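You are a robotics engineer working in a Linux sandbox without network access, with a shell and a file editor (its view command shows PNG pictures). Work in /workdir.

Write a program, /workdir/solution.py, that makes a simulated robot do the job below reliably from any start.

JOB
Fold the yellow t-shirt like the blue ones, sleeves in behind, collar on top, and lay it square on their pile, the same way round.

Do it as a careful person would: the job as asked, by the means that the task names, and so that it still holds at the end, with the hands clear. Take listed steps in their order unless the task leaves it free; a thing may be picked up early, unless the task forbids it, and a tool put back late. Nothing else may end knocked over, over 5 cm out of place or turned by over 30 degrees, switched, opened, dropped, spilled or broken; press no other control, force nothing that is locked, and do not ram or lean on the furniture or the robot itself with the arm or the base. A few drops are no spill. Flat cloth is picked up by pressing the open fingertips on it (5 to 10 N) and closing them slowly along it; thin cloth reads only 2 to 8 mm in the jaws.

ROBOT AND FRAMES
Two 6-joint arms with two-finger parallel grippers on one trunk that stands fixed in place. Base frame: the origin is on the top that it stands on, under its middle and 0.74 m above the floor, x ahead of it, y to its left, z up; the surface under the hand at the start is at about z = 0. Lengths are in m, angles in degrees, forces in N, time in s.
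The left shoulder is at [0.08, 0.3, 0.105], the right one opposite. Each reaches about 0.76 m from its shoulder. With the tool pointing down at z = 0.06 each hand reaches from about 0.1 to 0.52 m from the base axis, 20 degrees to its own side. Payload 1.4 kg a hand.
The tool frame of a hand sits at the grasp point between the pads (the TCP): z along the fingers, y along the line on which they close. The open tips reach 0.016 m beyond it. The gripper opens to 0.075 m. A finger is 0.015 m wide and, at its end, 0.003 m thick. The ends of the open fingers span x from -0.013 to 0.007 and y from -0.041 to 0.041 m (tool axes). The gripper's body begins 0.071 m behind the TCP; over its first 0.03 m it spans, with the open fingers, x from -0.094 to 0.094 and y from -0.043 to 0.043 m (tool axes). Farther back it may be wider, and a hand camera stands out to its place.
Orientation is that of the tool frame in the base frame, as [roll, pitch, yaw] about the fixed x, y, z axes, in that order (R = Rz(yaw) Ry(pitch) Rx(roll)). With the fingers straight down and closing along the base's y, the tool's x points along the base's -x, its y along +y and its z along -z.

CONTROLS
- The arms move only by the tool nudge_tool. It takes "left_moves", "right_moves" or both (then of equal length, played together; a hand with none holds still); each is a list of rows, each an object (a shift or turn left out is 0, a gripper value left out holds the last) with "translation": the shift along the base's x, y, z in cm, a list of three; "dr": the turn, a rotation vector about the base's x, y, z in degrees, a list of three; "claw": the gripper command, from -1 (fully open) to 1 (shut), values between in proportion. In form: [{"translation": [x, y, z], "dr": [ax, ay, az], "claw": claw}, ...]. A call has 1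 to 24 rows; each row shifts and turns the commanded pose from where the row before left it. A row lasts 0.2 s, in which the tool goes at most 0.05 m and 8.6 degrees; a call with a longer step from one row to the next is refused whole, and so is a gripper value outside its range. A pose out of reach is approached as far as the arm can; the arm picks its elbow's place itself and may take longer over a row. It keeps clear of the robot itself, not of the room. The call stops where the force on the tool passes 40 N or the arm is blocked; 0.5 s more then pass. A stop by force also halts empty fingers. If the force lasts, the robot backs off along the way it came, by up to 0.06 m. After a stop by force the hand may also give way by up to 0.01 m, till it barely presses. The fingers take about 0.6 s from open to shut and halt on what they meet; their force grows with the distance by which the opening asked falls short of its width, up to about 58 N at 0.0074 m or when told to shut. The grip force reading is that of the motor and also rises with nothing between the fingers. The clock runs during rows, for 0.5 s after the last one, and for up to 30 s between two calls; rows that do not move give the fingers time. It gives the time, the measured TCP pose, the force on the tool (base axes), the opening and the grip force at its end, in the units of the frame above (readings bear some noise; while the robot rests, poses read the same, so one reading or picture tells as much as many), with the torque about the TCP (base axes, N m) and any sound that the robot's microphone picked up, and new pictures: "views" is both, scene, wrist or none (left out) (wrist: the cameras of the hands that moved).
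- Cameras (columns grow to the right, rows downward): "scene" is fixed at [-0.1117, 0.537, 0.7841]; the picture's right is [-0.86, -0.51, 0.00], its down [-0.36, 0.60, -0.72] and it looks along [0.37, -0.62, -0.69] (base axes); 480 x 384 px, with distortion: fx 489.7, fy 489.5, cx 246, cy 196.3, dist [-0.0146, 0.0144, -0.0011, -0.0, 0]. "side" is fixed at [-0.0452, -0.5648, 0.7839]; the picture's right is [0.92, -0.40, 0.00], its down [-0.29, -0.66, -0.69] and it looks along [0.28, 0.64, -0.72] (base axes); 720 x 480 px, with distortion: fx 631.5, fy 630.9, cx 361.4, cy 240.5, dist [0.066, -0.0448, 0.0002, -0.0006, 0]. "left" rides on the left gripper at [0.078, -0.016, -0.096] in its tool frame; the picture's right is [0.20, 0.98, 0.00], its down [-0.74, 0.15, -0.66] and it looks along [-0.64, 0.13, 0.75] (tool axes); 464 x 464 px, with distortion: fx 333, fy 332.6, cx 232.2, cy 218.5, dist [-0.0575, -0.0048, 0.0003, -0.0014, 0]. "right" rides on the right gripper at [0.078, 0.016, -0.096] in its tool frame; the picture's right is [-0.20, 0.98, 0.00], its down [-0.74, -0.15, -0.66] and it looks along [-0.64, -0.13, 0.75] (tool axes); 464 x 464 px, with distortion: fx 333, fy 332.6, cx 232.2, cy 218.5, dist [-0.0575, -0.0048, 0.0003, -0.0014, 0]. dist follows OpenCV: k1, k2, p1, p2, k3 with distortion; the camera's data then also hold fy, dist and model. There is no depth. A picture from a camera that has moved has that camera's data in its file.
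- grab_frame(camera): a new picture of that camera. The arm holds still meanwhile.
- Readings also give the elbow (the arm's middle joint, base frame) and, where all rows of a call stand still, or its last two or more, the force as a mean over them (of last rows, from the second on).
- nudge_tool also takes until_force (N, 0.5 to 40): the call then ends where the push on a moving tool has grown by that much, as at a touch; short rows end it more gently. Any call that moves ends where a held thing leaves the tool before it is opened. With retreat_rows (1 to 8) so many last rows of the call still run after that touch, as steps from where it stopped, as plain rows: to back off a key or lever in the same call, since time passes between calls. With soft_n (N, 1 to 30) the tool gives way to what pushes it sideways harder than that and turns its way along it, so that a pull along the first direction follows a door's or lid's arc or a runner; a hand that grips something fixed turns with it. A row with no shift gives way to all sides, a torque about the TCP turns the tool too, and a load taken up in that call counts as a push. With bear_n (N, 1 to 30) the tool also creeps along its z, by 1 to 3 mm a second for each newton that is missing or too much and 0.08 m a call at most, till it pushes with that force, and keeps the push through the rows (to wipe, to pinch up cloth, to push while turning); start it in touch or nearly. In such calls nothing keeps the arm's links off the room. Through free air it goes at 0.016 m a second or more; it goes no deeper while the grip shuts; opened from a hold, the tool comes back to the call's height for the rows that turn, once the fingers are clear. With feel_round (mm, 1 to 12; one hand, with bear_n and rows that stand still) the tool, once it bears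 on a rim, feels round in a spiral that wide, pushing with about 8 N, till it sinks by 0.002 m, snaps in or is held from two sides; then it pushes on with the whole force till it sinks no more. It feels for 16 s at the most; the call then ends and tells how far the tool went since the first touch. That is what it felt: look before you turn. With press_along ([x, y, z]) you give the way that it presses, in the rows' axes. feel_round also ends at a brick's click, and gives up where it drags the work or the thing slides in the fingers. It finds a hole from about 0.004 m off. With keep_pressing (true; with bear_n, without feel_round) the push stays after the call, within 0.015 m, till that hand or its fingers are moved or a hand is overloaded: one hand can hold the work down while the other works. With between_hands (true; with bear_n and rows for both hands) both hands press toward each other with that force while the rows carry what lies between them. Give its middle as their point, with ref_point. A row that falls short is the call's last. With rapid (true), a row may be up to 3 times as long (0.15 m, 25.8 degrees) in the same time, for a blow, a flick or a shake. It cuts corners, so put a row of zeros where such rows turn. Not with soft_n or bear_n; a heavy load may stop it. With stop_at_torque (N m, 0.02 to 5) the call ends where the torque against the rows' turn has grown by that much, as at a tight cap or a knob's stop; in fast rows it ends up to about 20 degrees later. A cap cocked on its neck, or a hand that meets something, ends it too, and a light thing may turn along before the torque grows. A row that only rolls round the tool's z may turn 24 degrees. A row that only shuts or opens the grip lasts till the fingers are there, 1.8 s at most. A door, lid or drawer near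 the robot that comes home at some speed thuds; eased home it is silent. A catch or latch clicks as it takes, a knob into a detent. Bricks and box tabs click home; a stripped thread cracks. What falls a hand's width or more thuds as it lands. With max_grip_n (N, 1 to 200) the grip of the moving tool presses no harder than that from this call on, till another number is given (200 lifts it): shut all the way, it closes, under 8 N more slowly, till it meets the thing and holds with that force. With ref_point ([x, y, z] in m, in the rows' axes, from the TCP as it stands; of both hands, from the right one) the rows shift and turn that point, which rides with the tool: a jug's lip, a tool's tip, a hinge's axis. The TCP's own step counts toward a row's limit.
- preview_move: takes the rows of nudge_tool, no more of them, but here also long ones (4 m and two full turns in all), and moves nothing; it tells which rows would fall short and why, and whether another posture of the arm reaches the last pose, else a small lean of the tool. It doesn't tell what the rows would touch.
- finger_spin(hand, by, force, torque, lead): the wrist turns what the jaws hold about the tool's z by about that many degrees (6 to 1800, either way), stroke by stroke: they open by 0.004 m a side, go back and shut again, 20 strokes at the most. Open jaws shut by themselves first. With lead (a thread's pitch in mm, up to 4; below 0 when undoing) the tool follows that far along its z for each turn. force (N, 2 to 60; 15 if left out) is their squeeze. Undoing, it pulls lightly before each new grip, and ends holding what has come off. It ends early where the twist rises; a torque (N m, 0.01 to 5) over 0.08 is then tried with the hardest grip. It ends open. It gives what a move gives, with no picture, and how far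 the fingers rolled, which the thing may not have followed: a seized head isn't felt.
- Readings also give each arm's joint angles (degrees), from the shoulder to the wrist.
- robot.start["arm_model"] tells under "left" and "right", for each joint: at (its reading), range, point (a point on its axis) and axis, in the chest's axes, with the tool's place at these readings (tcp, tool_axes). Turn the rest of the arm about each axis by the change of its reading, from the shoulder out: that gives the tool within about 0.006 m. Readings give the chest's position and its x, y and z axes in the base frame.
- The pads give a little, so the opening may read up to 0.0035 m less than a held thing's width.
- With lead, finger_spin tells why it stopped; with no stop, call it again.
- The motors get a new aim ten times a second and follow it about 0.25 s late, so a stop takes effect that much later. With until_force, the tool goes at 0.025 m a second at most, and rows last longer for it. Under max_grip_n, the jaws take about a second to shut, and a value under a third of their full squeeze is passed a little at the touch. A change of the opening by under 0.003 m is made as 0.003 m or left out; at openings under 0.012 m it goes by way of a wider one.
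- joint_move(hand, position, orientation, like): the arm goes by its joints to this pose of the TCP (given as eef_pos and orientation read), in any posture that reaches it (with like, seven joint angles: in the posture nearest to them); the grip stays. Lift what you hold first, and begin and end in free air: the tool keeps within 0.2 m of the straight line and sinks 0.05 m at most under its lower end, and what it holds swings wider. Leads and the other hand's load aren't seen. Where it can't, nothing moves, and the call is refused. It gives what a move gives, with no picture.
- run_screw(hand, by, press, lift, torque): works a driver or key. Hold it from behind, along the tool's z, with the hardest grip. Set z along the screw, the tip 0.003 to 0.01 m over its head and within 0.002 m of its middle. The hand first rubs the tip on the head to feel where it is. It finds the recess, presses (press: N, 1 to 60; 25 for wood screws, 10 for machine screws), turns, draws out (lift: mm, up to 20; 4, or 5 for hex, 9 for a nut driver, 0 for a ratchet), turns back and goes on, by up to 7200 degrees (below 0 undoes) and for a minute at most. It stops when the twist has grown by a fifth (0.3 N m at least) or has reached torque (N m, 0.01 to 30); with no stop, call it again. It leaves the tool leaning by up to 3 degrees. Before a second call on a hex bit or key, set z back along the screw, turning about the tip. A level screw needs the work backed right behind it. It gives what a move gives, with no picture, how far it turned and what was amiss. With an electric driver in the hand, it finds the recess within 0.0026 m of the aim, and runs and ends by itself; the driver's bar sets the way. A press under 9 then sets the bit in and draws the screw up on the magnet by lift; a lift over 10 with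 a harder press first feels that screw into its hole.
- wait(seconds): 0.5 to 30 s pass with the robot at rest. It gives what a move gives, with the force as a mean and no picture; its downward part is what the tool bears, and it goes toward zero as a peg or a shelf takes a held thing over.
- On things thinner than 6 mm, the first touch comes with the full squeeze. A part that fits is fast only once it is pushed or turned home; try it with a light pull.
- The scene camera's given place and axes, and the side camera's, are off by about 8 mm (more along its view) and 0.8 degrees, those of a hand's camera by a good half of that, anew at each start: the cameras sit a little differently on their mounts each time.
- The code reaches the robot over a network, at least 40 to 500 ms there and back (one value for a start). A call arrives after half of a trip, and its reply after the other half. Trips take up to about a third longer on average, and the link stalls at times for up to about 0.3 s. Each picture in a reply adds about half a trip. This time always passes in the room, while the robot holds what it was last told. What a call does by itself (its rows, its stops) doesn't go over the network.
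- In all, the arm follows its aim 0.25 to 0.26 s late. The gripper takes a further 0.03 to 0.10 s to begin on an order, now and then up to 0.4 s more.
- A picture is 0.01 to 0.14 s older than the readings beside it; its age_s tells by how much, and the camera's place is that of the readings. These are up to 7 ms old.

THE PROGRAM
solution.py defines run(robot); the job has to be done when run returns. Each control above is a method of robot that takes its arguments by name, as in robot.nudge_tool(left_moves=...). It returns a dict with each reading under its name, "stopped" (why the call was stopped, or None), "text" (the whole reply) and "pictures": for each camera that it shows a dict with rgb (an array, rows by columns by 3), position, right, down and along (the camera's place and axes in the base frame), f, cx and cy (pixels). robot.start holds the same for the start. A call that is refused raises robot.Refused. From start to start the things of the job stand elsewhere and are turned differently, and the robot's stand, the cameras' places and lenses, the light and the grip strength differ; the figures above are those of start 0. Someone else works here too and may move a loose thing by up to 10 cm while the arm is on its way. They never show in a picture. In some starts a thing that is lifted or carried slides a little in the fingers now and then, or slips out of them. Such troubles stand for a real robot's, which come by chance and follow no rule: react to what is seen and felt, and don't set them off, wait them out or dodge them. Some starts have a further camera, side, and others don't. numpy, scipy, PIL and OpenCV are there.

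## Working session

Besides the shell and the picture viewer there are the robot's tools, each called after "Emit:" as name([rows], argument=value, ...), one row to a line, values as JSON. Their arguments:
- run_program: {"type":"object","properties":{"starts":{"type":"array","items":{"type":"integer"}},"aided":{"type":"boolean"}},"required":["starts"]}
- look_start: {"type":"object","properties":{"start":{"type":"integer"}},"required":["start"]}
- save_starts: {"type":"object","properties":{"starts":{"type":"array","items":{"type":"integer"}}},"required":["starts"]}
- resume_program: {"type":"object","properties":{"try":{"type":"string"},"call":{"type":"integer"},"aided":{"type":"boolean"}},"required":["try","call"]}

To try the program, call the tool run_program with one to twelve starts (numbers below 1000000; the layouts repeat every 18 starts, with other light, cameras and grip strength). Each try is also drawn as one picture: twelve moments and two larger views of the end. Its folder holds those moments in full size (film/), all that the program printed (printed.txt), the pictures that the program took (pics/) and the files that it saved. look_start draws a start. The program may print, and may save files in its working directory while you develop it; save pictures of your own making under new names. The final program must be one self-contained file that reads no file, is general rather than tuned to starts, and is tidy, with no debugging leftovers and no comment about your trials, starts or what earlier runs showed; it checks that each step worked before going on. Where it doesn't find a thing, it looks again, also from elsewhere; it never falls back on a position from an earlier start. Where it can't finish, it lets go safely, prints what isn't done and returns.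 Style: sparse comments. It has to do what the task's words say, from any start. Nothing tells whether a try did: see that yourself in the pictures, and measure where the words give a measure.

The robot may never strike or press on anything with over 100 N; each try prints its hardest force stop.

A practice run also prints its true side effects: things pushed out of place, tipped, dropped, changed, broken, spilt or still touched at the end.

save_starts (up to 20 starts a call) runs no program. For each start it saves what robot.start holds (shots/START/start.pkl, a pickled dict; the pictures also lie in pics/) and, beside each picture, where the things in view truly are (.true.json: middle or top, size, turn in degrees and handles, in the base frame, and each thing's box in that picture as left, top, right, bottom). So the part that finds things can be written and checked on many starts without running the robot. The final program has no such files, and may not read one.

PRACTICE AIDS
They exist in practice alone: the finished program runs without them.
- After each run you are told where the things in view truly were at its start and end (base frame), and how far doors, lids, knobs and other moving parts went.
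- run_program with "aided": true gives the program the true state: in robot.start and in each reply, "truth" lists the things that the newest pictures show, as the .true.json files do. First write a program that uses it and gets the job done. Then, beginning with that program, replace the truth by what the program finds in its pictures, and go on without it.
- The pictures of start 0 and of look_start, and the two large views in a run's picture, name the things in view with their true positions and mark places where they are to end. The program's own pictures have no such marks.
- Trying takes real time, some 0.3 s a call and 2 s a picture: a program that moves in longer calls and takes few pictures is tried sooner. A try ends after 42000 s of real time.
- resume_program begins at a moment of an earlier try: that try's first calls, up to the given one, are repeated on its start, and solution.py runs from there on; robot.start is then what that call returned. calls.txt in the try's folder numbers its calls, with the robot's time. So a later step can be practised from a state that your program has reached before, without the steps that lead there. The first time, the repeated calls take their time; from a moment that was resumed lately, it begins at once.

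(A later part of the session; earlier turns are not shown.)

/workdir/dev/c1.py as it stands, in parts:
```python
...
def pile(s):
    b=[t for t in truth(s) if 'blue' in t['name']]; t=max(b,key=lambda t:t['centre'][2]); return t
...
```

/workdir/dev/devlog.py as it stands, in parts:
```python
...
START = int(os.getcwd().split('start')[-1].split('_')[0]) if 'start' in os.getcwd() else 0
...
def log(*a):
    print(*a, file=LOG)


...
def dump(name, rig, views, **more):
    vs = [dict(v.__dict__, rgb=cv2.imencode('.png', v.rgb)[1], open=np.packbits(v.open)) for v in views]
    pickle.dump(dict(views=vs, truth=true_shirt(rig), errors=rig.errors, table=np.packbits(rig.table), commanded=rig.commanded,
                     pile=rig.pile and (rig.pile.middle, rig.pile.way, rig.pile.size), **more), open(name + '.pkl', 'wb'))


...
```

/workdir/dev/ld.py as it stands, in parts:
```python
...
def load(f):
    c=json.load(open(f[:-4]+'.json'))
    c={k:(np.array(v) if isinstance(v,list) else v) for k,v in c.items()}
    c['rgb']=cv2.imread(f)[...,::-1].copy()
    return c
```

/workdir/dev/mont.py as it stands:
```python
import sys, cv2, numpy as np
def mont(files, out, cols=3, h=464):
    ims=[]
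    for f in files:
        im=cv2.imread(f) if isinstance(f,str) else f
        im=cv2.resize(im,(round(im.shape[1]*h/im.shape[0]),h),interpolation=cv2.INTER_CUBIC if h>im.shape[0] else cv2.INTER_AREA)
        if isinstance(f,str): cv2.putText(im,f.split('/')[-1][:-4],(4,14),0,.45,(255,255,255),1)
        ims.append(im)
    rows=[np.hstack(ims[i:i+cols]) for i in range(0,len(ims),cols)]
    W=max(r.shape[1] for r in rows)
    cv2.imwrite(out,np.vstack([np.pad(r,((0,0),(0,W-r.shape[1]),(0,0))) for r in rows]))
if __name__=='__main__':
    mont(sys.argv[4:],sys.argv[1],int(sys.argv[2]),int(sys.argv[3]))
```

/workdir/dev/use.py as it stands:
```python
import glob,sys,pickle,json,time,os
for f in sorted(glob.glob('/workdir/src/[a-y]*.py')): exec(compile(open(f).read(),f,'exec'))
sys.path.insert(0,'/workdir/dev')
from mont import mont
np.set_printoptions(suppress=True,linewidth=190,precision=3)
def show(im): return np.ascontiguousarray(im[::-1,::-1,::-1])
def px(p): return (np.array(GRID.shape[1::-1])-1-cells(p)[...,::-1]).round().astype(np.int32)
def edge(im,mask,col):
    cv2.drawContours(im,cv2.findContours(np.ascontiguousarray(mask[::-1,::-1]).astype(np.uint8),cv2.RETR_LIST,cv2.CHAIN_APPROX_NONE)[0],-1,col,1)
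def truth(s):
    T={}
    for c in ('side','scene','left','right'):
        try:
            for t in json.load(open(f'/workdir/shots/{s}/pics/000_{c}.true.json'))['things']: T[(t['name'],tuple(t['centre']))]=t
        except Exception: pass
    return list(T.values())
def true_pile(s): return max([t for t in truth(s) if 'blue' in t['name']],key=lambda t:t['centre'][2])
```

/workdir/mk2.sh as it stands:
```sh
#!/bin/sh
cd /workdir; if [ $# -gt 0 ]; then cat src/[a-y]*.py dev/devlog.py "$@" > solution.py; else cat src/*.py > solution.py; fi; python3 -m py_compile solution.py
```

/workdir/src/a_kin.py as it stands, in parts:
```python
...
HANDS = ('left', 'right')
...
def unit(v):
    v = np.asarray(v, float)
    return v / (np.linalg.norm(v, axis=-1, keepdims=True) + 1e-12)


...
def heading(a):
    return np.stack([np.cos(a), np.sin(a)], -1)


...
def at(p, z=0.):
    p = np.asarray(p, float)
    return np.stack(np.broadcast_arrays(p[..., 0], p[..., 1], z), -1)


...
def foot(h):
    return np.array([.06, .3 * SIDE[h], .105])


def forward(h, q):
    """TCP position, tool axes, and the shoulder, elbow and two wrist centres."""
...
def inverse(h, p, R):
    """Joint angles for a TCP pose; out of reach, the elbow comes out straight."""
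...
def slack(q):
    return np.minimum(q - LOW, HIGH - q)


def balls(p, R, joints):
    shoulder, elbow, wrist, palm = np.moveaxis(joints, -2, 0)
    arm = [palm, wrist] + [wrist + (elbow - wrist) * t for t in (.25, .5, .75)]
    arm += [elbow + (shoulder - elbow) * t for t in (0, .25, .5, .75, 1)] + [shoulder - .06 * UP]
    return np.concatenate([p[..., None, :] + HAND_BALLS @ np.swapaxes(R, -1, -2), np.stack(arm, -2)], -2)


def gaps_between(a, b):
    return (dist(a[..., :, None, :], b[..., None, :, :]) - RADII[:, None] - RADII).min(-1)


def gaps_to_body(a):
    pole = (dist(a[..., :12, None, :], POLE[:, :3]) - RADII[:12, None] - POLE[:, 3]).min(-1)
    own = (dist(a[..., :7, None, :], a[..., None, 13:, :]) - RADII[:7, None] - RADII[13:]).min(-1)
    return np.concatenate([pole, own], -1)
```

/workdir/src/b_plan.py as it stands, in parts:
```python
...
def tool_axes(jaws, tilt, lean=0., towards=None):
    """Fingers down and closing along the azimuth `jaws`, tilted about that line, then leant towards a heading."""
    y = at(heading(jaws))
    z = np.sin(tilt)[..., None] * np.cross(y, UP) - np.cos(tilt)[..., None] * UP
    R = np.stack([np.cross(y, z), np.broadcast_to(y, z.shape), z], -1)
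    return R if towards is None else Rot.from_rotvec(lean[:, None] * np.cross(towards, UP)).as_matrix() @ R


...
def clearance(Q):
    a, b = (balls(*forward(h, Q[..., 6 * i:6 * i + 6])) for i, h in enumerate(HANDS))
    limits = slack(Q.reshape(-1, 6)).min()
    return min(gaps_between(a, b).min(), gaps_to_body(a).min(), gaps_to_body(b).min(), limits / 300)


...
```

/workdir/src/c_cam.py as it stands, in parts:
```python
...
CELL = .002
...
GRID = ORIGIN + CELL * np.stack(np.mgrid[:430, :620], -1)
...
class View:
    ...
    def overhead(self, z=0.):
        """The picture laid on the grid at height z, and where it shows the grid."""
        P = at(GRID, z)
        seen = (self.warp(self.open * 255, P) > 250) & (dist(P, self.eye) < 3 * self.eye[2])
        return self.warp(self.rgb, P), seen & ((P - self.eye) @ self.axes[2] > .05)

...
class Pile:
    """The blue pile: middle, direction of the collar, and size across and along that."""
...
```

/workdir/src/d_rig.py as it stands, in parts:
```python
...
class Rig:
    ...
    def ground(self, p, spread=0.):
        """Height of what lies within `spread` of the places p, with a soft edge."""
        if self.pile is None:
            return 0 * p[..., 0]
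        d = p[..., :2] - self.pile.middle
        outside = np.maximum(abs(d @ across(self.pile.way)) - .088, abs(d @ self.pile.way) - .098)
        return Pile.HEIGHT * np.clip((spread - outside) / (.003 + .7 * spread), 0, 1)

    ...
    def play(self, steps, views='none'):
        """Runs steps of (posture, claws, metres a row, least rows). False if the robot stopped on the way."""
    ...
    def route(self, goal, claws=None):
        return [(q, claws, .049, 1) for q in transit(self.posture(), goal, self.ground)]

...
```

```bash
cd /workdir; grep -c FAILED runs/008_*/log.txt | tr '\n' ' '; echo; sed 's/array//g;s/np.float64//g' runs/008_start10/log.txt | cut -c1-190 | head -34; cat >> dev/use.py <<'E'
def undump(f):
    d=pickle.load(open(f,'rb')); V=[]
    for x in d['views']:
        v=View.__new__(View); v.__dict__.update(x); v.rgb=cv2.imdecode(x['rgb'],1); v.open=np.unpackbits(x['open'])[:v.rgb[...,0].size].reshape(v.rgb.shape[:2]); V.append(v)
    rig=Rig.__new__(Rig); rig.errors=d['errors']; rig.table=np.unpackbits(d['table'])[:GRID[...,0].size].reshape(GRID.shape[:2])>0
    rig.pile=Pile.__new__(Pile); rig.pile.middle,rig.pile.way,rig.pile.size=d['pile']
    return rig,V,d
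def fused(V,z):
    o=[v.overhead(z) for v in V]; w=[(cv2.distanceTransform(m.astype(np.uint8),2,3).clip(0,8)*(-unit(at(GRID)-v.eye)[...,2])**12)[...,None]**2 for (a,m),v in zip(o,V)]
    g=[110/np.median(a[m][:,1]) for a,m in o]
    return np.clip(sum(a*k*x for (a,m),k,x in zip(o,w,g))/(sum(w)+1e-12),0,255).astype(np.uint8)
def crop(im,c,r=.29):
    x,y=px(np.array(c)); n=int(r/CELL); im=np.pad(im,((n,n),(n,n),(0,0))); return np.ascontiguousarray(im[y:y+2*n,x:x+2*n])
def mark(im,t):
    if t:
        for p,col in zip(t['own_corners']+[t['neck']],[(0,0,255),(0,0,255),(255,0,0),(255,0,0),(0,160,0)]): cv2.circle(im,tuple(px(np.array(p)).tolist()),3,col,-1)
E
cat > dev/sheet.py <<'E'
exec(open('/workdir/dev/use.py').read())
run=sys.argv[1]; ims=[]; rows=[]
for s in sys.argv[3:]:
    fs=sorted(glob.glob(f'/workdir/runs/{run}_start{s}/step*.pkl'),key=os.path.getmtime); rows.append([])
    for f in fs:
        rig,V,d=undump(f); im=show(fused(V,rig.ground(GRID)+.008)); mark(im,d['truth'])
        c=d['truth']['centre'] if d['truth'] else d.get('centre',(.3,0))
        im=crop(im,c[:2],.27); cv2.putText(im,'%s %s %s'%(s,f.split('step')[-1][:-4],'' if d.get('ok',1) else 'FAIL'),(3,14),0,.5,(255,255,255),1); rows[-1].append(im)
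n=max(map(len,rows)); mont([x for r in rows for x in r+[0*r[0]]*(n-len(r))],'/workdir/v/a.png',n,int(sys.argv[2]))
E
python3 dev/sheet.py 008 270 10 0 7 53 45 37
```

```text
runs/008_start0/log.txt:1 runs/008_start10/log.txt:0 runs/008_start20/log.txt:2 runs/008_start31/log.txt:0 runs/008_start34/log.txt:2 runs/008_start37/log.txt:1 runs/008_start45/log.txt:0 runs/008_start53/log.txt:4 runs/008_start58/log.txt:0 runs/008_start68/log.txt:0 runs/008_start69/log.txt:1 runs/008_start7/log.txt:1 
     2 + 13s t=4.4 n=16 l [0.164 0.128 0.436] F[0 2 0] op 0.0749 0 r [ 0.162 -0.129  0.437] F[ 1 -2  3] op 0.0749 0 
    15 +  7s t=6.5 n=4 l [0.183 0.018 0.393] F[2 1 0] op 0.0749 0 r [ 0.253 -0.069  0.408] F[-2 -1 -5] op 0.0749 0 
    22 + 16s t=12.1 n=23 l [0.265 0.171 0.218] F[2 0 2] op 0.0749 0 r [ 0.265 -0.171  0.217] F[2 1 2] op 0.0749 0 
    37 + 12s t=15.8 n=14 l [0.263 0.194 0.213] F[1 0 2] op 0.0749 0 r [ 0.264 -0.194  0.214] F[1 1 1] op 0.0749 0 
STEP 0 place 0.0 [ 0.42 -0.18] [0.766 0.643] [-0.643  0.766] apart 0.000
handle {'right': (([0.109, 0.126]), (24.0))} cost 12 clear 0.020 miss 0.000
    66 + 30s t=28.5 n=24 l [0.287 0.393 0.317] F[ 1 -2  2] op 0.0749 0 r [0.117 0.117 0.122] F[ 0 -1  0] op 0.0403 0 
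    96 + 44s t=30.2 n=5 l [0.287 0.393 0.317] F[ 1 -1  2] op 0.0749 0 r [0.114 0.122 0.025] F[0 1 6] op 0.0403 0 
   140 +410s t=38.0 n=10 l [0.287 0.393 0.317] F[ 0 -1  2] op 0.0749 0 r [0.114 0.121 0.062] F[-1  6  0] op 0.0061 7 
   550 +239s t=43.6 n=24 l [0.286 0.393 0.316] F[1 0 1] op 0.0749 0 r [ 0.323 -0.062  0.167] F[0 0 2] op 0.0058 7 
   788 +180s t=47.9 n=17 l [0.286 0.393 0.316] F[0 0 2] op 0.0749 0 r [ 0.424 -0.184  0.143] F[4 2 2] op 0.0397 0 
   969 + 14s t=53.8 n=24 l [0.128 0.094 0.395] F[ 2  0 -2] op 0.0749 0 r [ 0.189 -0.117  0.364] F[1 0 1] op 0.0749 0 
   983 +  6s t=55.2 n=4 l [0.077 0.087 0.408] F[ 2  1 -4] op 0.0749 0 r [ 0.158 -0.123  0.405] F[-1  1  2] op 0.0749 0 
   990 +  7s t=57.2 n=3 l [0.163 0.06  0.382] F[ 0  0 -1] op 0.0749 0 r [ 0.253 -0.136  0.379] F[ 0 -2 -4] op 0.0749 0 
AREA 0.039 0.37
STEP 1 place 0.4 [0.26 0.38] [-0.985  0.174] [-0.174 -0.985] apart 0.000
handle {'left': (([0.232, 0.026]), (5.0))} cost 13 clear 0.020 miss 0.000
   997 + 43s t=63.5 n=24 l [0.225 0.011 0.026] F[ 0 -1  2] op 0.0400 0 r [ 0.274 -0.399  0.304] F[ 0 -1  1] op 0.0749 0 
  1040 + 46s t=64.4 n=1 l [0.225 0.011 0.018] F[0 1 6] op 0.0400 0 r [ 0.274 -0.399  0.304] F[0 0 1] op 0.0749 0 
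  1087 +182s t=67.9 n=10 l [0.224 0.014 0.062] F[-1  0 -1] op 0.0035 54 r [ 0.274 -0.399  0.304] F[0 0 1] op 0.0749 0 
  1269 +154s t=73.7 n=24 l [0.216 0.155 0.232] F[1 0 0] op 0.0032 53 r [ 0.274 -0.399  0.304] F[ 1 -1  2] op 0.0749 0 
  1423 + 64s t=78.8 n=21 l [0.268 0.375 0.145] F[-1  1 -2] op 0.0403 0 r [ 0.274 -0.399  0.303] F[ 1 -2  2] op 0.0749 0 
  1487 + 11s t=84.4 n=24 l [0.196 0.086 0.333] F[1 1 1] op 0.0749 0 r [ 0.162 -0.12   0.404] F[ 0  0 -4] op 0.0749 0 
  1498 +  5s t=85.9 n=4 l [0.169 0.058 0.383] F[ 1  2 -5] op 0.0749 0 r [ 0.12  -0.106  0.425] F[ 0  1 -2] op 0.0749 0 
  1503 +  5s t=88.0 n=4 l [0.264 0.052 0.379] F[ 0 -1  1] op 0.0749 0 r [ 0.181 -0.019  0.392] F[-1 -2 -4] op 0.0749 0 
AREA 0.043 0.41
STEP 2 place 0.2 [ 0.22 -0.22] [-0.766  0.643] [0.643 0.766] apart 0.377
handle {'left': (([0.261, 0.367]), (-17.0)), 'right': (([ 0.244, -0.01 ]), (-180.0))} cost 20 clear 0.016 miss 0.000
  1508 + 12s t=94.4 n=24 l [0.274 0.316 0.155] F[ 0  0 -1] op 0.0394 0 r [ 0.225 -0.015  0.165] F[2 2 2] op 0.0403 0 
  1521 + 19s t=97.3 n=11 l [0.271 0.365 0.018] F[-1 -4  8] op 0.0394 0 r [ 0.248 -0.012  0.02 ] F[0 0 4] op 0.0403 0 
  1539 +106s t=100.8 n=10 l [0.267 0.361 0.065] F[ 0  1 -3] op 0.0035 56 r [ 0.248 -0.013  0.064] F[-2 -1 -2] op 0.0032 56 
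  1646 +151s t=106.5 n=24 l [ 0.089 -0.074  0.06 ] F[ 0  5 -2] op 0.0035 56 r [ 0.404 -0.315  0.052] F[5 1 2] op 0.0029 56 
  1797 +166s t=115.6 n=13 l [ 0.055 -0.105  0.148] F[ 0  5 -4] op 0.0403 0 r [ 0.373 -0.351  0.142] F[ 0 -1 -2] op 0.0400 0 
  1963 + 13s t=121.3 n=24 l [0.168 0.085 0.419] F[ 0 -1  2] op 0.0749 0 r [ 0.262 -0.138  0.341] F[-1 -1 -4] op 0.0746 0 
```

View /workdir/v/a.png

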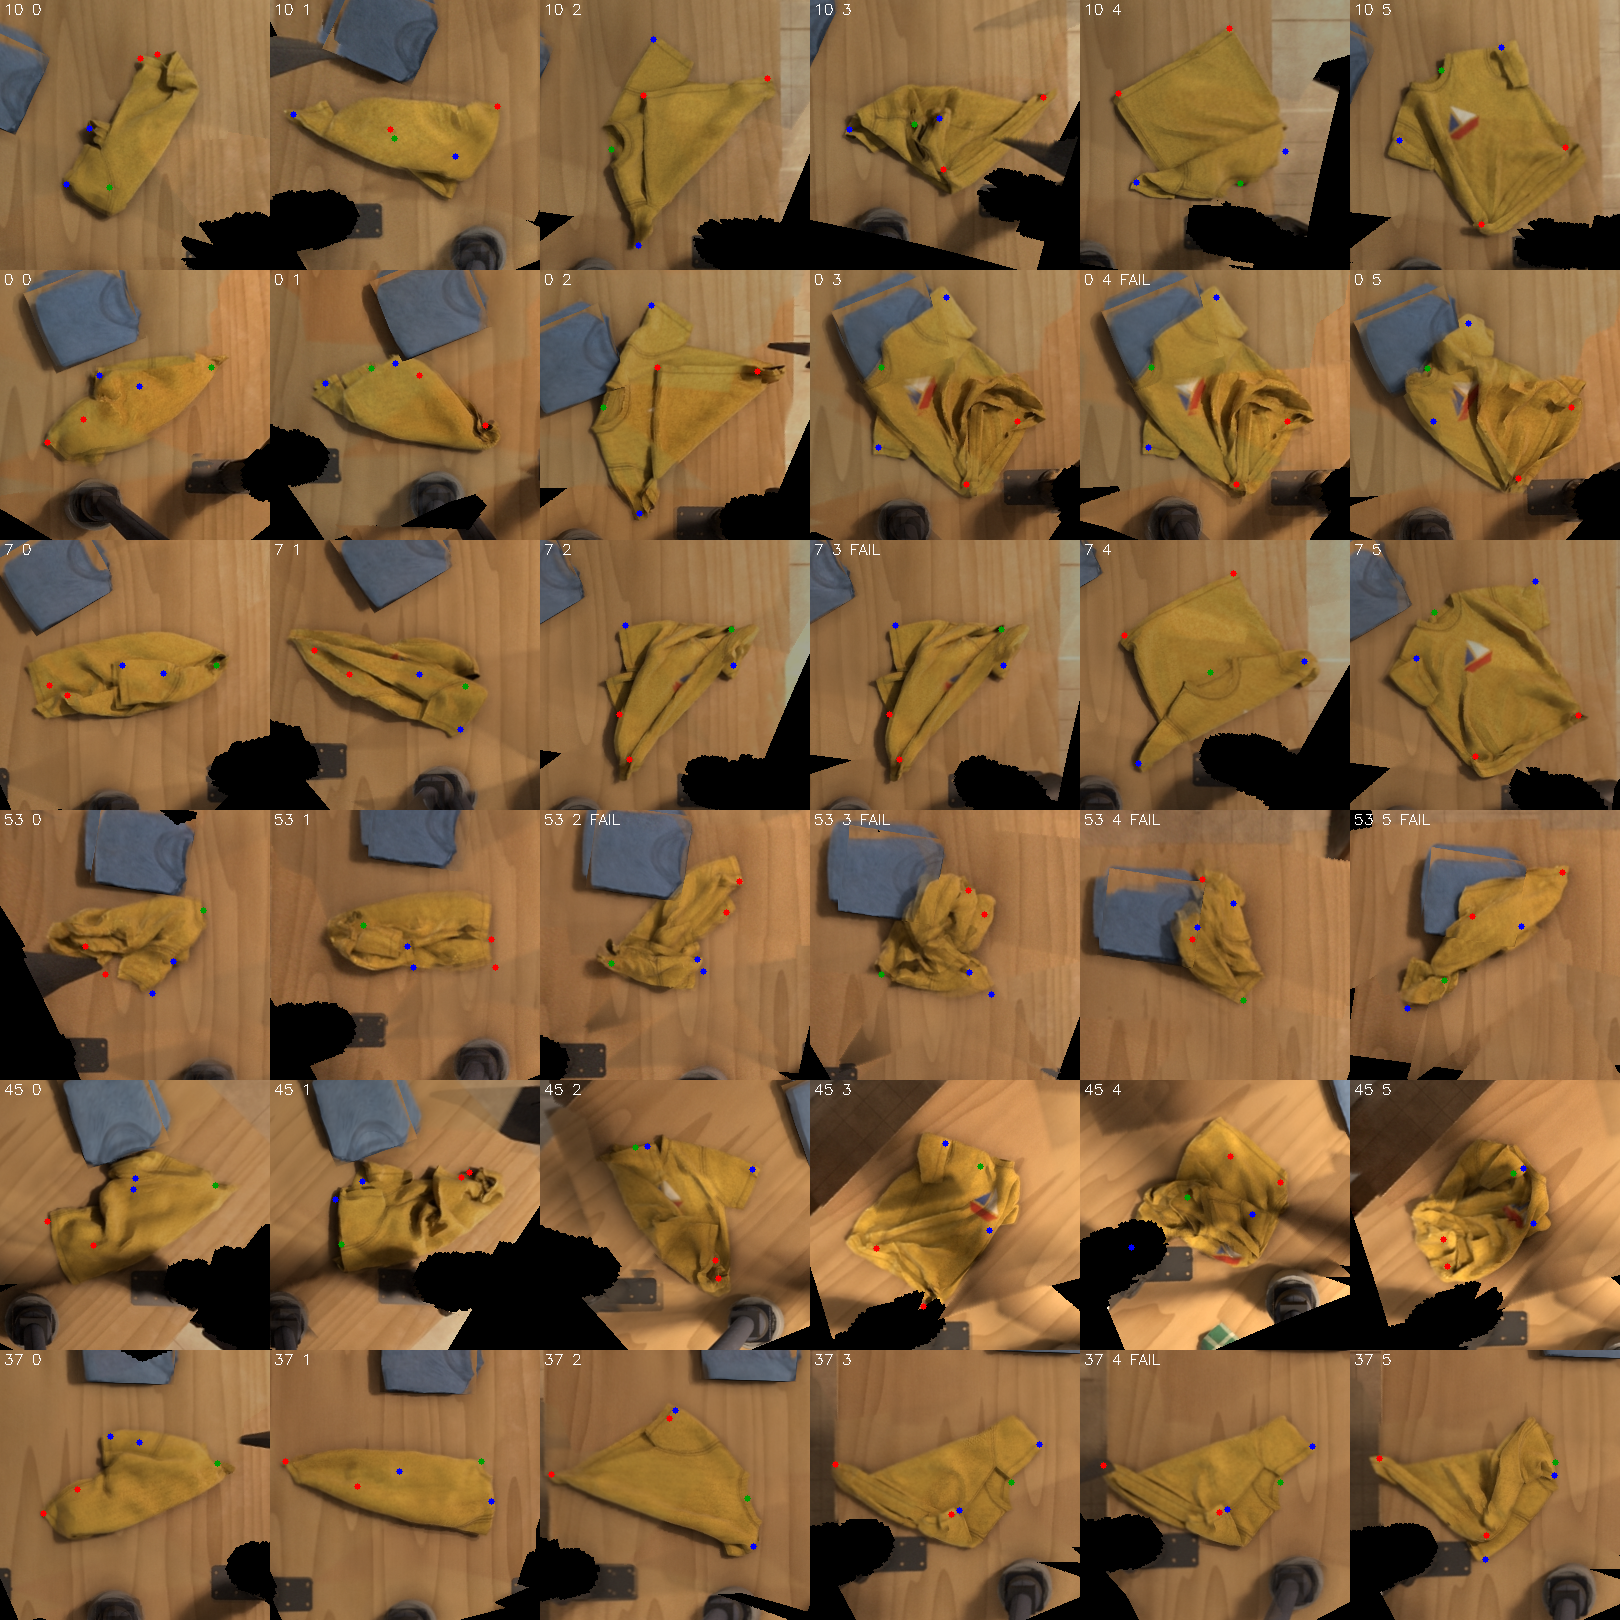

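```bash
cd /workdir; python3 dev/sheet.py 008 270 34 20 31 69 58 68; grep -B1 FAILED runs/008_*/log.txt | grep -v '^--' | sed 's/runs.008_start//; s/.log.txt//' | cut -c1-260
```

```text
0-  3192 +  9s t=192.7 n=21 l [0.149 0.008 0.242] F[0 0 0] op 0.0398 0 r [ 0.288 -0.053  0.314] F[2 1 2] op 0.0396 0 stopped in row 9 (left hand): the arm was blocked (arm near the other arm); the commanded pose is now the measured one left hand out of reach, 
0:FAILED False False
20-  2571 + 21s t=163.6 n=6 l [0.256 0.02  0.028] F[-4  3  0] op 0.0403 0 r [ 0.221 -0.098  0.028] F[ 1 -1  2] op 0.0403 0  right hand out of reach, approached as far as the arm can: row 5 (row 5: the arm would meet the other arm; short by 0.004 m and 0.0 degr
20:FAILED False False
20-  2672 + 19s t=180.8 n=24 l [ 0.109 -0.155  0.065] F[1 0 1] op 0.0399 0 r [ 0.249 -0.329  0.044] F[0 0 2] op 0.0403 0  left hand out of reach, approached as far as the arm can: row 24 (row 24: the arm would meet the robot's body; short by 0.016 m and 1.0 de
20:FAILED False False
34-  3217 +403s t=187.1 n=10 l [0.238 0.006 0.027] F[-1  1  0] op 0.0034 54 r [ 0.19  -0.123  0.025] F[ 0 -2  0] op 0.0039 58  right hand out of reach, approached as far as the arm can: row 8 (row 8: the arm would meet the other arm; short by 0.005 m and 0.0 d
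34:FAILED False False
34-  4008 + 87s t=209.9 n=24 l [ 0.037 -0.16   0.042] F[0 1 1] op 0.0400 0 r [ 0.25  -0.307  0.025] F[ 0 -1  2] op 0.0395 0  left hand out of reach, approached as far as the arm can: row 24 (row 24: the arm would meet the other arm; short by 0.007 m and 1.0 de
34:FAILED False False
37-  3377 +307s t=193.1 n=11 l [0.16  0.13  0.025] F[-1  0  0] op 0.0040 50 r [ 0.276 -0.019  0.025] F[ 0  0 -1] op 0.0030 50  left hand out of reach, approached as far as the arm can: row 8 (row 8: the arm would meet the other arm; short by 0.007 m and 1.0 de
37:FAILED False False
53-  2546 +138s t=115.9 n=24 l [0.243 0.147 0.26 ] F[ 2 -1  0] op 0.0050 50 r [ 0.471 -0.067  0.254] F[5 2 2] op 0.0034 50  left hand out of reach, approached as far as the arm can: row 15 (row 15: joint 4 at its end (1 is at the shoulder); short by 0.01 m and
53:FAILED False True
53-  2973 +112s t=140.3 n=24 l [0.36  0.044 0.229] F[ 3  1 -3] op 0.0040 43 r [ 0.451 -0.019  0.234] F[-9 -1 -3] op 0.0042 50  left hand out of reach, approached as far as the arm can: row 6 (row 6: joint 4 at its end (1 is at the shoulder); short by 0.009 m a
53:FAILED False True
53-  3658 +196s t=183.8 n=24 l [0.449 0.028 0.387] F[ 6 -4  4] op 0.0053 43 r [ 0.47  -0.071  0.402] F[0 1 1] op 0.0027 40 stopped in row 22 (right hand): the arm was blocked; the commanded pose is now the measured one
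53:FAILED False True
53-  4063 +106s t=208.8 n=24 l [0.307 0.191 0.382] F[1 0 2] op 0.0036 38 r [ 0.494 -0.013  0.364] F[5 4 6] op 0.0038 50  left hand out of reach, approached as far as the arm can: row 16 (row 16: joint 4 at its end (1 is at the shoulder); short by 0.034 m and 6
53:FAILED False True
69-  3624 +125s t=182.2 n=24 l [0.281 0.123 0.343] F[ 0 -1  0] op 0.0000 43 r [ 0.387 -0.145  0.32 ] F[1 0 0] op 0.0040 56 stopped in row 12 (left hand): the held thing left the tool; the commanded pose is now the measured one
69:FAILED False True
7-  2030 + 12s t=140.3 n=24 l [ 0.209 -0.104  0.088] F[-1  3  0] op 0.0400 0 r [ 0.14  -0.108  0.096] F[0 0 1] op 0.0400 0  left hand out of reach, approached as far as the arm can: row 20 (row 20: the arm would meet the other arm; short by 0.008 m and 2.0 deg
7:FAILED False False
```

View /workdir/v/a.png

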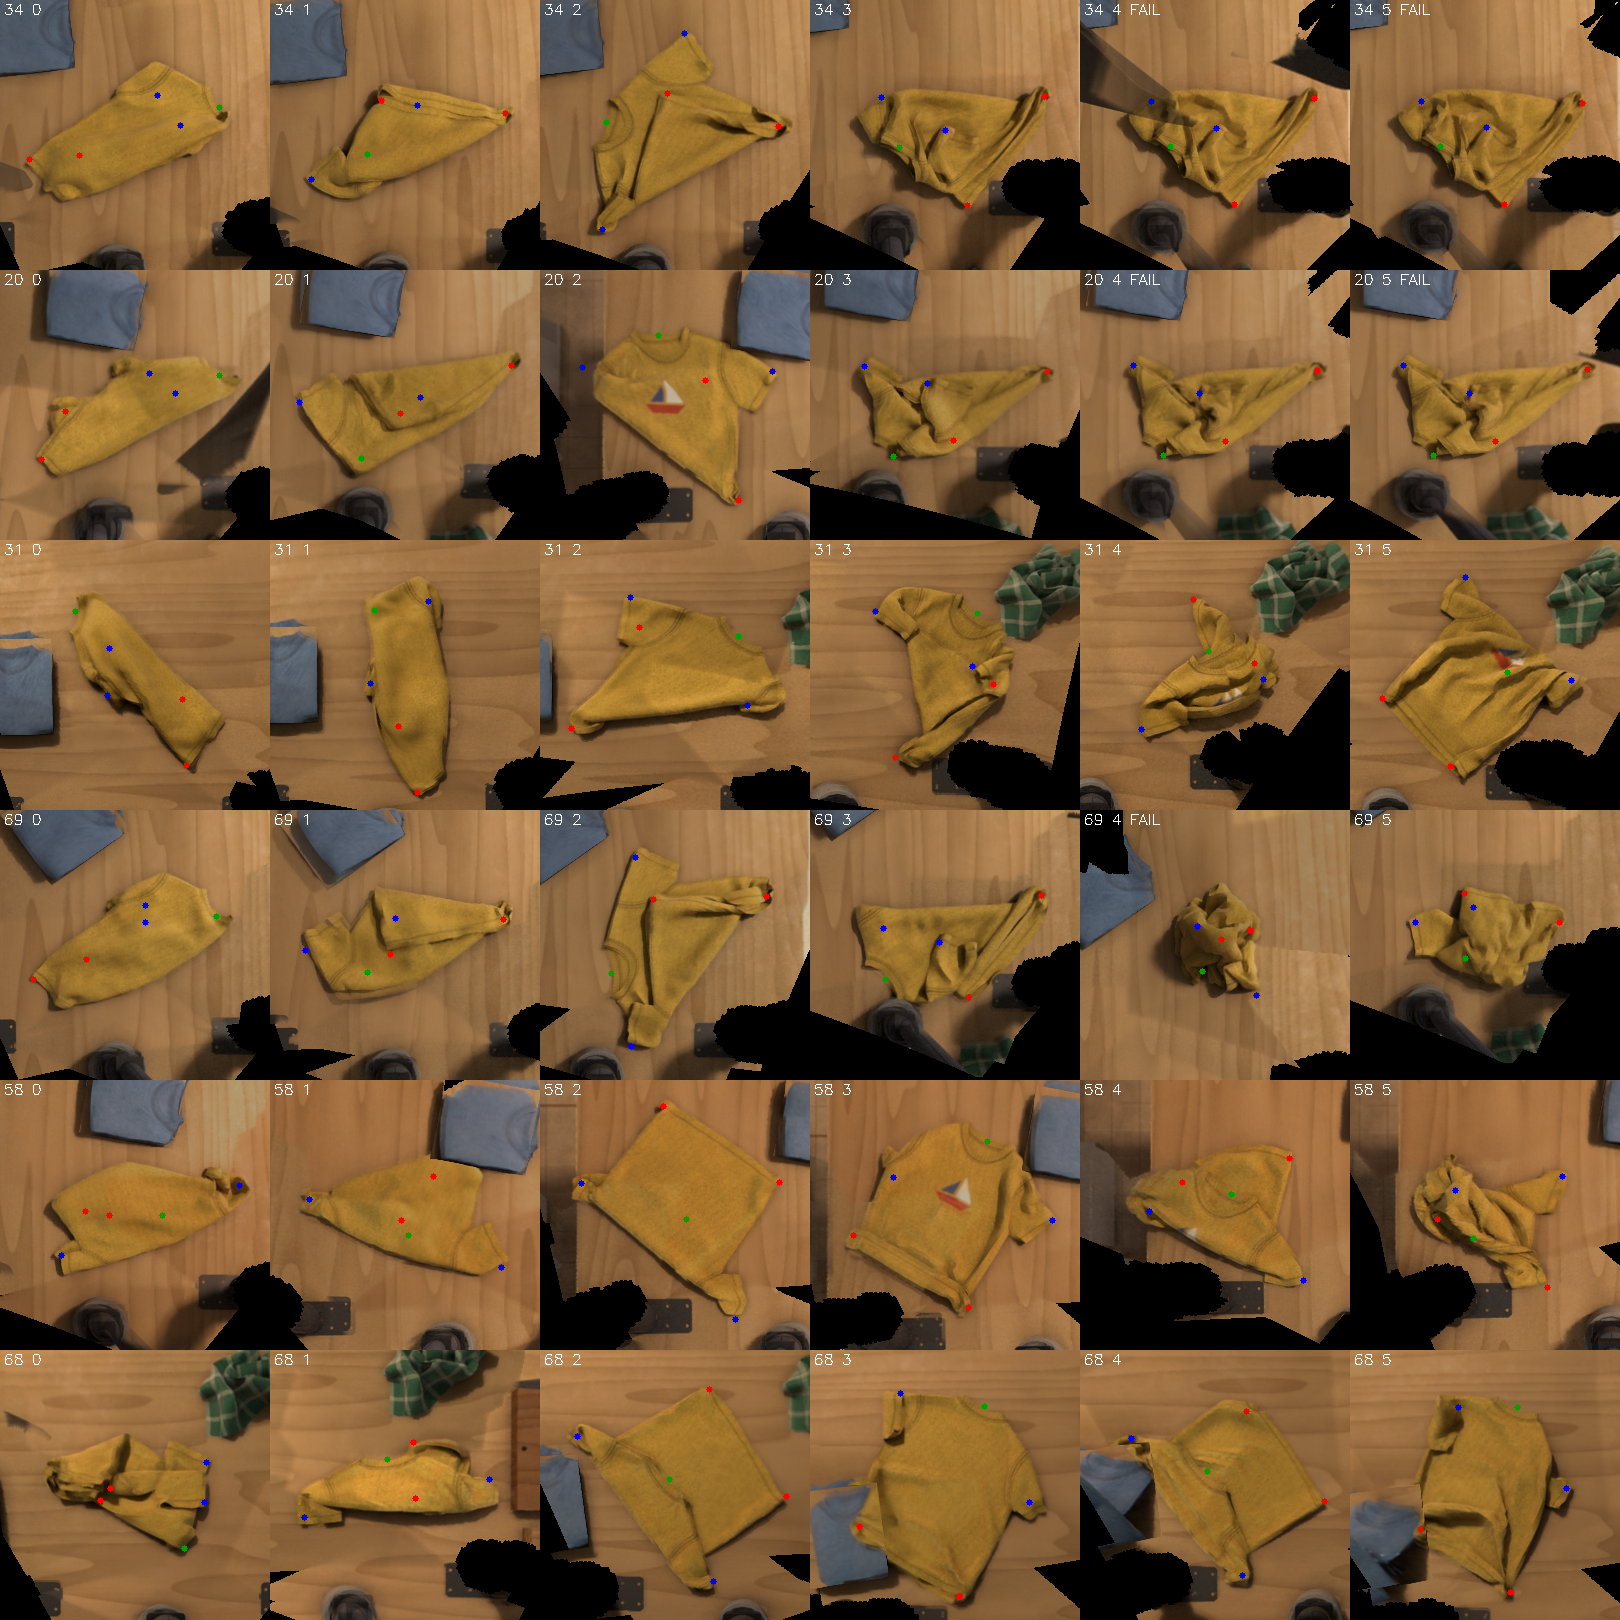

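```bash
cd /workdir
cat > dev/x2.py <<'E'


def run(robot):
    log(time.ctime())
    rig = Rig(robot)
    rng = np.random.default_rng(START)
    home = np.tile([10, 0, 85, 80, 90, 0.], 2)
    rig.play(rig.route(home, [-.07, -.07]))
    out = []

    def rand(h, p):
        for _ in range(30):
            R = tool_axes(rng.uniform(0, 6.3, 1), rng.normal(0, .35, 1), np.abs(rng.normal(0, .25 + 2 * p[2], 1)), unit(at(p[:2] - foot(h)[:2])))[0]
            q = inverse(h, p, R)
            if slack(q).min() > 7:
                return q
    t0 = time.time()
    while time.time() - t0 < 150:
        mode = rng.choice(3, p=[.6, .25, .15])
        z = rng.choice([.03, .03, .08, .2])
        if mode == 0:
            c = np.array([rng.uniform(.12, .52), rng.uniform(-.3, .3), z]); d = at(heading(rng.normal(np.pi / 2, .8))) * rng.uniform(.03, .15)
            A, B = c + d, c - d
        else:
            B = np.array([.35, -.35, .15])
            A = at(foot('left')[:2] + heading(rng.uniform(-1.6, .6)) * rng.uniform(.08, .16), z) if mode == 1 else at(heading(rng.uniform(-.5, 1.6)) * rng.uniform(.03, .14), z)
        qa, qb = rand('left', A), rand('right', B)
        if qa is None or qb is None:
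            continue
        goal = np.r_[qa, qb]
        if clearance(goal) > -.005:
            continue
        ts = np.linspace(0, 1, 120)
        Q = rig.commanded + (goal - rig.commanded) * ts[:, None]
        a, b = (balls(*forward(h, Q[:, 6 * i:6 * i + 6])) for i, h in enumerate(HANDS))
        g = np.minimum(gaps_between(a, b).min(1), gaps_to_body(a).min(1))
        i = np.argmax(g < .04)
        j = np.argmax(g < -.025) or 119
        if i < 50 or j - i < 4:
            continue
        ts = np.r_[np.linspace(0, ts[i], 7), np.linspace(ts[i], ts[j], 19)[1:]]
        Q = rig.commanded + (goal - rig.commanded) * ts[:, None]
        moves = {}
        for k, h in enumerate(HANDS):
            p, R, _ = forward(h, Q[:, 6 * k:6 * k + 6])
            moves[h + '_moves'] = [dict(translation=((p[n + 1] - p[n]) * 100).tolist(), dr=Rot.from_matrix(R[n + 1] @ R[n].T).as_rotvec(degrees=True).tolist()) for n in range(24)]
        try:
            r = robot.preview_move(**moves)
        except robot.Refused as e:
            continue
        out.append((Q, r['text'], mode))
    pickle.dump(out, open('prev2.pkl', 'wb'))
    log(len(out), time.ctime(), list(r))
E
./mk2.sh dev/x2.py
```

```text
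(no output)
```

Emit:
run_program(starts=[1,3,5], aided=true)

```text
start 1: the program ran to its end; ended at 60 s after 142 calls; force stops 0; side effects: none; picture: runs/009_start1/film.png
truly, at the start (base frame, m): yellow t-shirt middle [0.259, -0.016, 0.028], its own corners (two of the hem, then the upper outer ends) [[0.233, 0.046, 0.002], [0.298, 0.03, 0.002], [0.343, -0.005, 0.001], [0.236, -0.038, 0.001]], the middle of its top edge [0.329, -0.035, 0.02], 23% lying open; folded blue t-shirt middle [0.554, -0.04, 0.03], turned -180.0 degrees; folded blue t-shirt middle [0.559, -0.046, 0.01], turned 177.0 degrees
truly, at the end (base frame, m): yellow t-shirt middle [0.259, -0.016, 0.028], its own corners (two of the hem, then the upper outer ends) [[0.233, 0.046, 0.002], [0.298, 0.03, 0.002], [0.343, -0.005, 0.001], [0.236, -0.038, 0.001]], the middle of its top edge [0.329, -0.035, 0.02], 23% lying open; folded blue t-shirt middle [0.554, -0.04, 0.03], turned -180.0 degrees; folded blue t-shirt middle [0.559, -0.046, 0.01], turned 177.0 degrees

start 3: the program ran to its end; ended at 47 s after 192 calls; force stops 0; side effects: none; picture: runs/009_start3/film.png
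truly, at the start (base frame, m): yellow t-shirt middle [0.187, -0.018, 0.028], its own corners (two of the hem, then the upper outer ends) [[0.179, 0.048, 0.002], [0.237, 0.015, 0.002], [0.27, -0.032, 0.001], [0.158, -0.033, 0.001]], the middle of its top edge [0.249, -0.056, 0.02], 23% lying open; folded blue t-shirt middle [0.472, -0.034, 0.01], turned 125.0 degrees; folded blue t-shirt middle [0.473, -0.028, 0.03], turned 128.0 degrees
truly, at the end (base frame, m): yellow t-shirt middle [0.187, -0.018, 0.028], its own corners (two of the hem, then the upper outer ends) [[0.179, 0.048, 0.002], [0.237, 0.015, 0.002], [0.27, -0.032, 0.001], [0.158, -0.033, 0.001]], the middle of its top edge [0.249, -0.056, 0.02], 23% lying open; folded blue t-shirt middle [0.473, -0.028, 0.03], turned 128.0 degrees; folded blue t-shirt middle [0.472, -0.034, 0.01], turned 125.0 degrees

start 5: the program ran to its end; ended at 45 s after 198 calls; force stops 0; side effects: none; picture: runs/009_start5/film.png
truly, at the start (base frame, m): yellow t-shirt middle [0.206, -0.076, 0.028], its own corners (two of the hem, then the upper outer ends) [[0.243, -0.02, 0.002], [0.265, -0.083, 0.002], [0.26, -0.14, 0.001], [0.174, -0.068, 0.001]], the middle of its top edge [0.227, -0.145, 0.02], 23% lying open; folded blue t-shirt middle [0.46, -0.148, 0.03], turned 143.0 degrees; folded blue t-shirt middle [0.463, -0.158, 0.01], turned 140.0 degrees
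truly, at the end (base frame, m): yellow t-shirt middle [0.206, -0.076, 0.028], its own corners (two of the hem, then the upper outer ends) [[0.243, -0.02, 0.002], [0.265, -0.083, 0.002], [0.26, -0.14, 0.001], [0.174, -0.068, 0.001]], the middle of its top edge [0.227, -0.145, 0.02], 23% lying open; folded blue t-shirt middle [0.46, -0.148, 0.03], turned 143.0 degrees; folded blue t-shirt middle [0.463, -0.158, 0.01], turned 140.0 degrees
```

Emit:
run_program(starts=[8,11,12], aided=true)

```text
start 8: the program ran to its end; ended at 44 s after 278 calls; force stops 0; side effects: none; picture: runs/010_start8/film.png
truly, at the start (base frame, m): yellow t-shirt middle [0.214, -0.042, 0.028], its own corners (two of the hem, then the upper outer ends) [[0.181, 0.017, 0.002], [0.247, 0.008, 0.002], [0.296, -0.023, 0.001], [0.193, -0.066, 0.001]], the middle of its top edge [0.285, -0.054, 0.02], 23% lying open; folded blue t-shirt middle [0.494, 0.023, 0.03], turned 162.0 degrees; folded blue t-shirt middle [0.496, 0.019, 0.01], turned 159.0 degrees
truly, at the end (base frame, m): yellow t-shirt middle [0.214, -0.042, 0.028], its own corners (two of the hem, then the upper outer ends) [[0.181, 0.017, 0.002], [0.247, 0.008, 0.002], [0.296, -0.023, 0.001], [0.193, -0.066, 0.001]], the middle of its top edge [0.285, -0.054, 0.02], 23% lying open; folded blue t-shirt middle [0.494, 0.023, 0.03], turned 162.0 degrees; folded blue t-shirt middle [0.496, 0.019, 0.01], turned 159.0 degrees

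start 11: the program ran to its end; ended at 41 s after 292 calls; force stops 0; side effects: none; picture: runs/010_start11/film.png
truly, at the start (base frame, m): yellow t-shirt middle [0.131, -0.071, 0.028], its own corners (two of the hem, then the upper outer ends) [[0.112, -0.007, 0.002], [0.175, -0.03, 0.002], [0.215, -0.071, 0.001], [0.105, -0.09, 0.001]], the middle of its top edge [0.198, -0.098, 0.02], 23% lying open; folded blue t-shirt middle [0.433, -0.113, 0.03], turned -178.0 degrees; folded blue t-shirt middle [0.438, -0.119, 0.01], turned 179.0 degrees
truly, at the end (base frame, m): yellow t-shirt middle [0.131, -0.071, 0.028], its own corners (two of the hem, then the upper outer ends) [[0.112, -0.007, 0.002], [0.175, -0.03, 0.002], [0.215, -0.071, 0.001], [0.105, -0.09, 0.001]], the middle of its top edge [0.198, -0.098, 0.02], 23% lying open; folded blue t-shirt middle [0.433, -0.113, 0.03], turned -178.0 degrees; folded blue t-shirt middle [0.438, -0.119, 0.01], turned 179.0 degrees

start 12: the program ran to its end; ended at 28 s after 347 calls; force stops 0; side effects: none; picture: runs/010_start12/film.png
truly, at the start (base frame, m): yellow t-shirt middle [0.138, -0.062, 0.028], its own corners (two of the hem, then the upper outer ends) [[0.113, 0.001, 0.002], [0.178, -0.016, 0.002], [0.222, -0.053, 0.001], [0.114, -0.083, 0.001]], the middle of its top edge [0.207, -0.082, 0.02], 23% lying open; folded blue t-shirt middle [0.429, 0.096, 0.03], turned 162.0 degrees; folded blue t-shirt middle [0.431, 0.093, 0.01], turned 159.0 degrees
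truly, at the end (base frame, m): yellow t-shirt middle [0.138, -0.062, 0.028], its own corners (two of the hem, then the upper outer ends) [[0.113, 0.001, 0.002], [0.178, -0.016, 0.002], [0.222, -0.053, 0.001], [0.114, -0.083, 0.001]], the middle of its top edge [0.207, -0.082, 0.02], 23% lying open; folded blue t-shirt middle [0.429, 0.096, 0.03], turned 162.0 degrees; folded blue t-shirt middle [0.431, 0.093, 0.01], turned 159.0 degrees
```

```bash
cd /workdir; cat runs/009_start1/log.txt runs/010_start8/log.txt | cut -c1-200; python3 - <<'E'
import pickle,collections,re,glob
C=collections.Counter(); ex={}
for f in glob.glob('/workdir/runs/*/prev2.pkl'):
    for Q,t,m in pickle.load(open(f,'rb')):
        k=(int(m),re.sub(r'-?[\d.]+','#',t)[:20],tuple(sorted(set(re.findall(r"meet [a-z' ]+|joint \d",t))))); C[k]+=1; ex[k]=t
for k,n in C.most_common(9): print(n,k,ex[k][:200].replace('\n',' | '))
E
```

```text
Tue Dec 29 04:33:41 2026
141 Tue Dec 29 04:36:15 2026 ['stopped', 'text', 'left hand would fall short', 'truth', 'pictures']
Tue Dec 29 04:36:57 2026
277 Tue Dec 29 04:39:30 2026 ['stopped', 'text', 'left hand would fall short', 'truth', 'pictures']
485 (1, 'left hand would fall', ("meet the robot's body",)) left hand would fall short: row 24 (row 24: the arm would meet the robot's body; short by 0.008 m and 1.0 degrees; no clear posture reaches the last pose from here; it does with the tool turned by [-1
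343 (0, 'every row is in reac', ()) every row is in reach
226 (2, 'left hand would fall', ("meet the robot's body",)) left hand would fall short: row 17, 18, 19, 20, 21, 22, 23, 24 (row 17: the arm would meet the robot's body; short by 0.005 m and 1.0 degrees; no clear posture reaches the last pose from here)
105 (0, 'left hand would fall', ('meet the other arm',)) left hand would fall short: row 21 (row 21: the arm would meet the other arm; short by 0.003 m and 1.0 degrees; another posture of the arm reaches the last pose)
76 (0, 'left hand would fall', ("meet the robot's body",)) left hand would fall short: row 23, 24 (row 23: the arm would meet the robot's body; short by 0.004 m and 1.0 degrees; no clear posture reaches the last pose from here; it does with the tool turned by
73 (0, 'right hand would fal', ('meet the other arm',)) right hand would fall short: row 17, 18, 19, 20, 21, 22, 23, 24 (row 17: the arm would meet the other arm; short by 0.007 m and 1.0 degrees; no clear posture reaches the last pose from here; it does w
70 (1, 'every row is in reac', ()) every row is in reach
25 (0, 'right hand would fal', ("meet the robot's body",)) right hand would fall short: row 20, 21, 22, 23, 24 (row 20: the arm would meet the robot's body; short by 0.004 m and 1.0 degrees; no clear posture reaches the last pose from here; it does with the t
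23 (0, 'left hand would fall', ('meet the other arm', "meet the robot's body")) left hand would fall short: row 22, 23, 24 (row 22: the arm would meet the other arm; short by 0.004 m and 1.0 degrees; another posture of the arm reaches the last pose) | right hand would fall short: r
```

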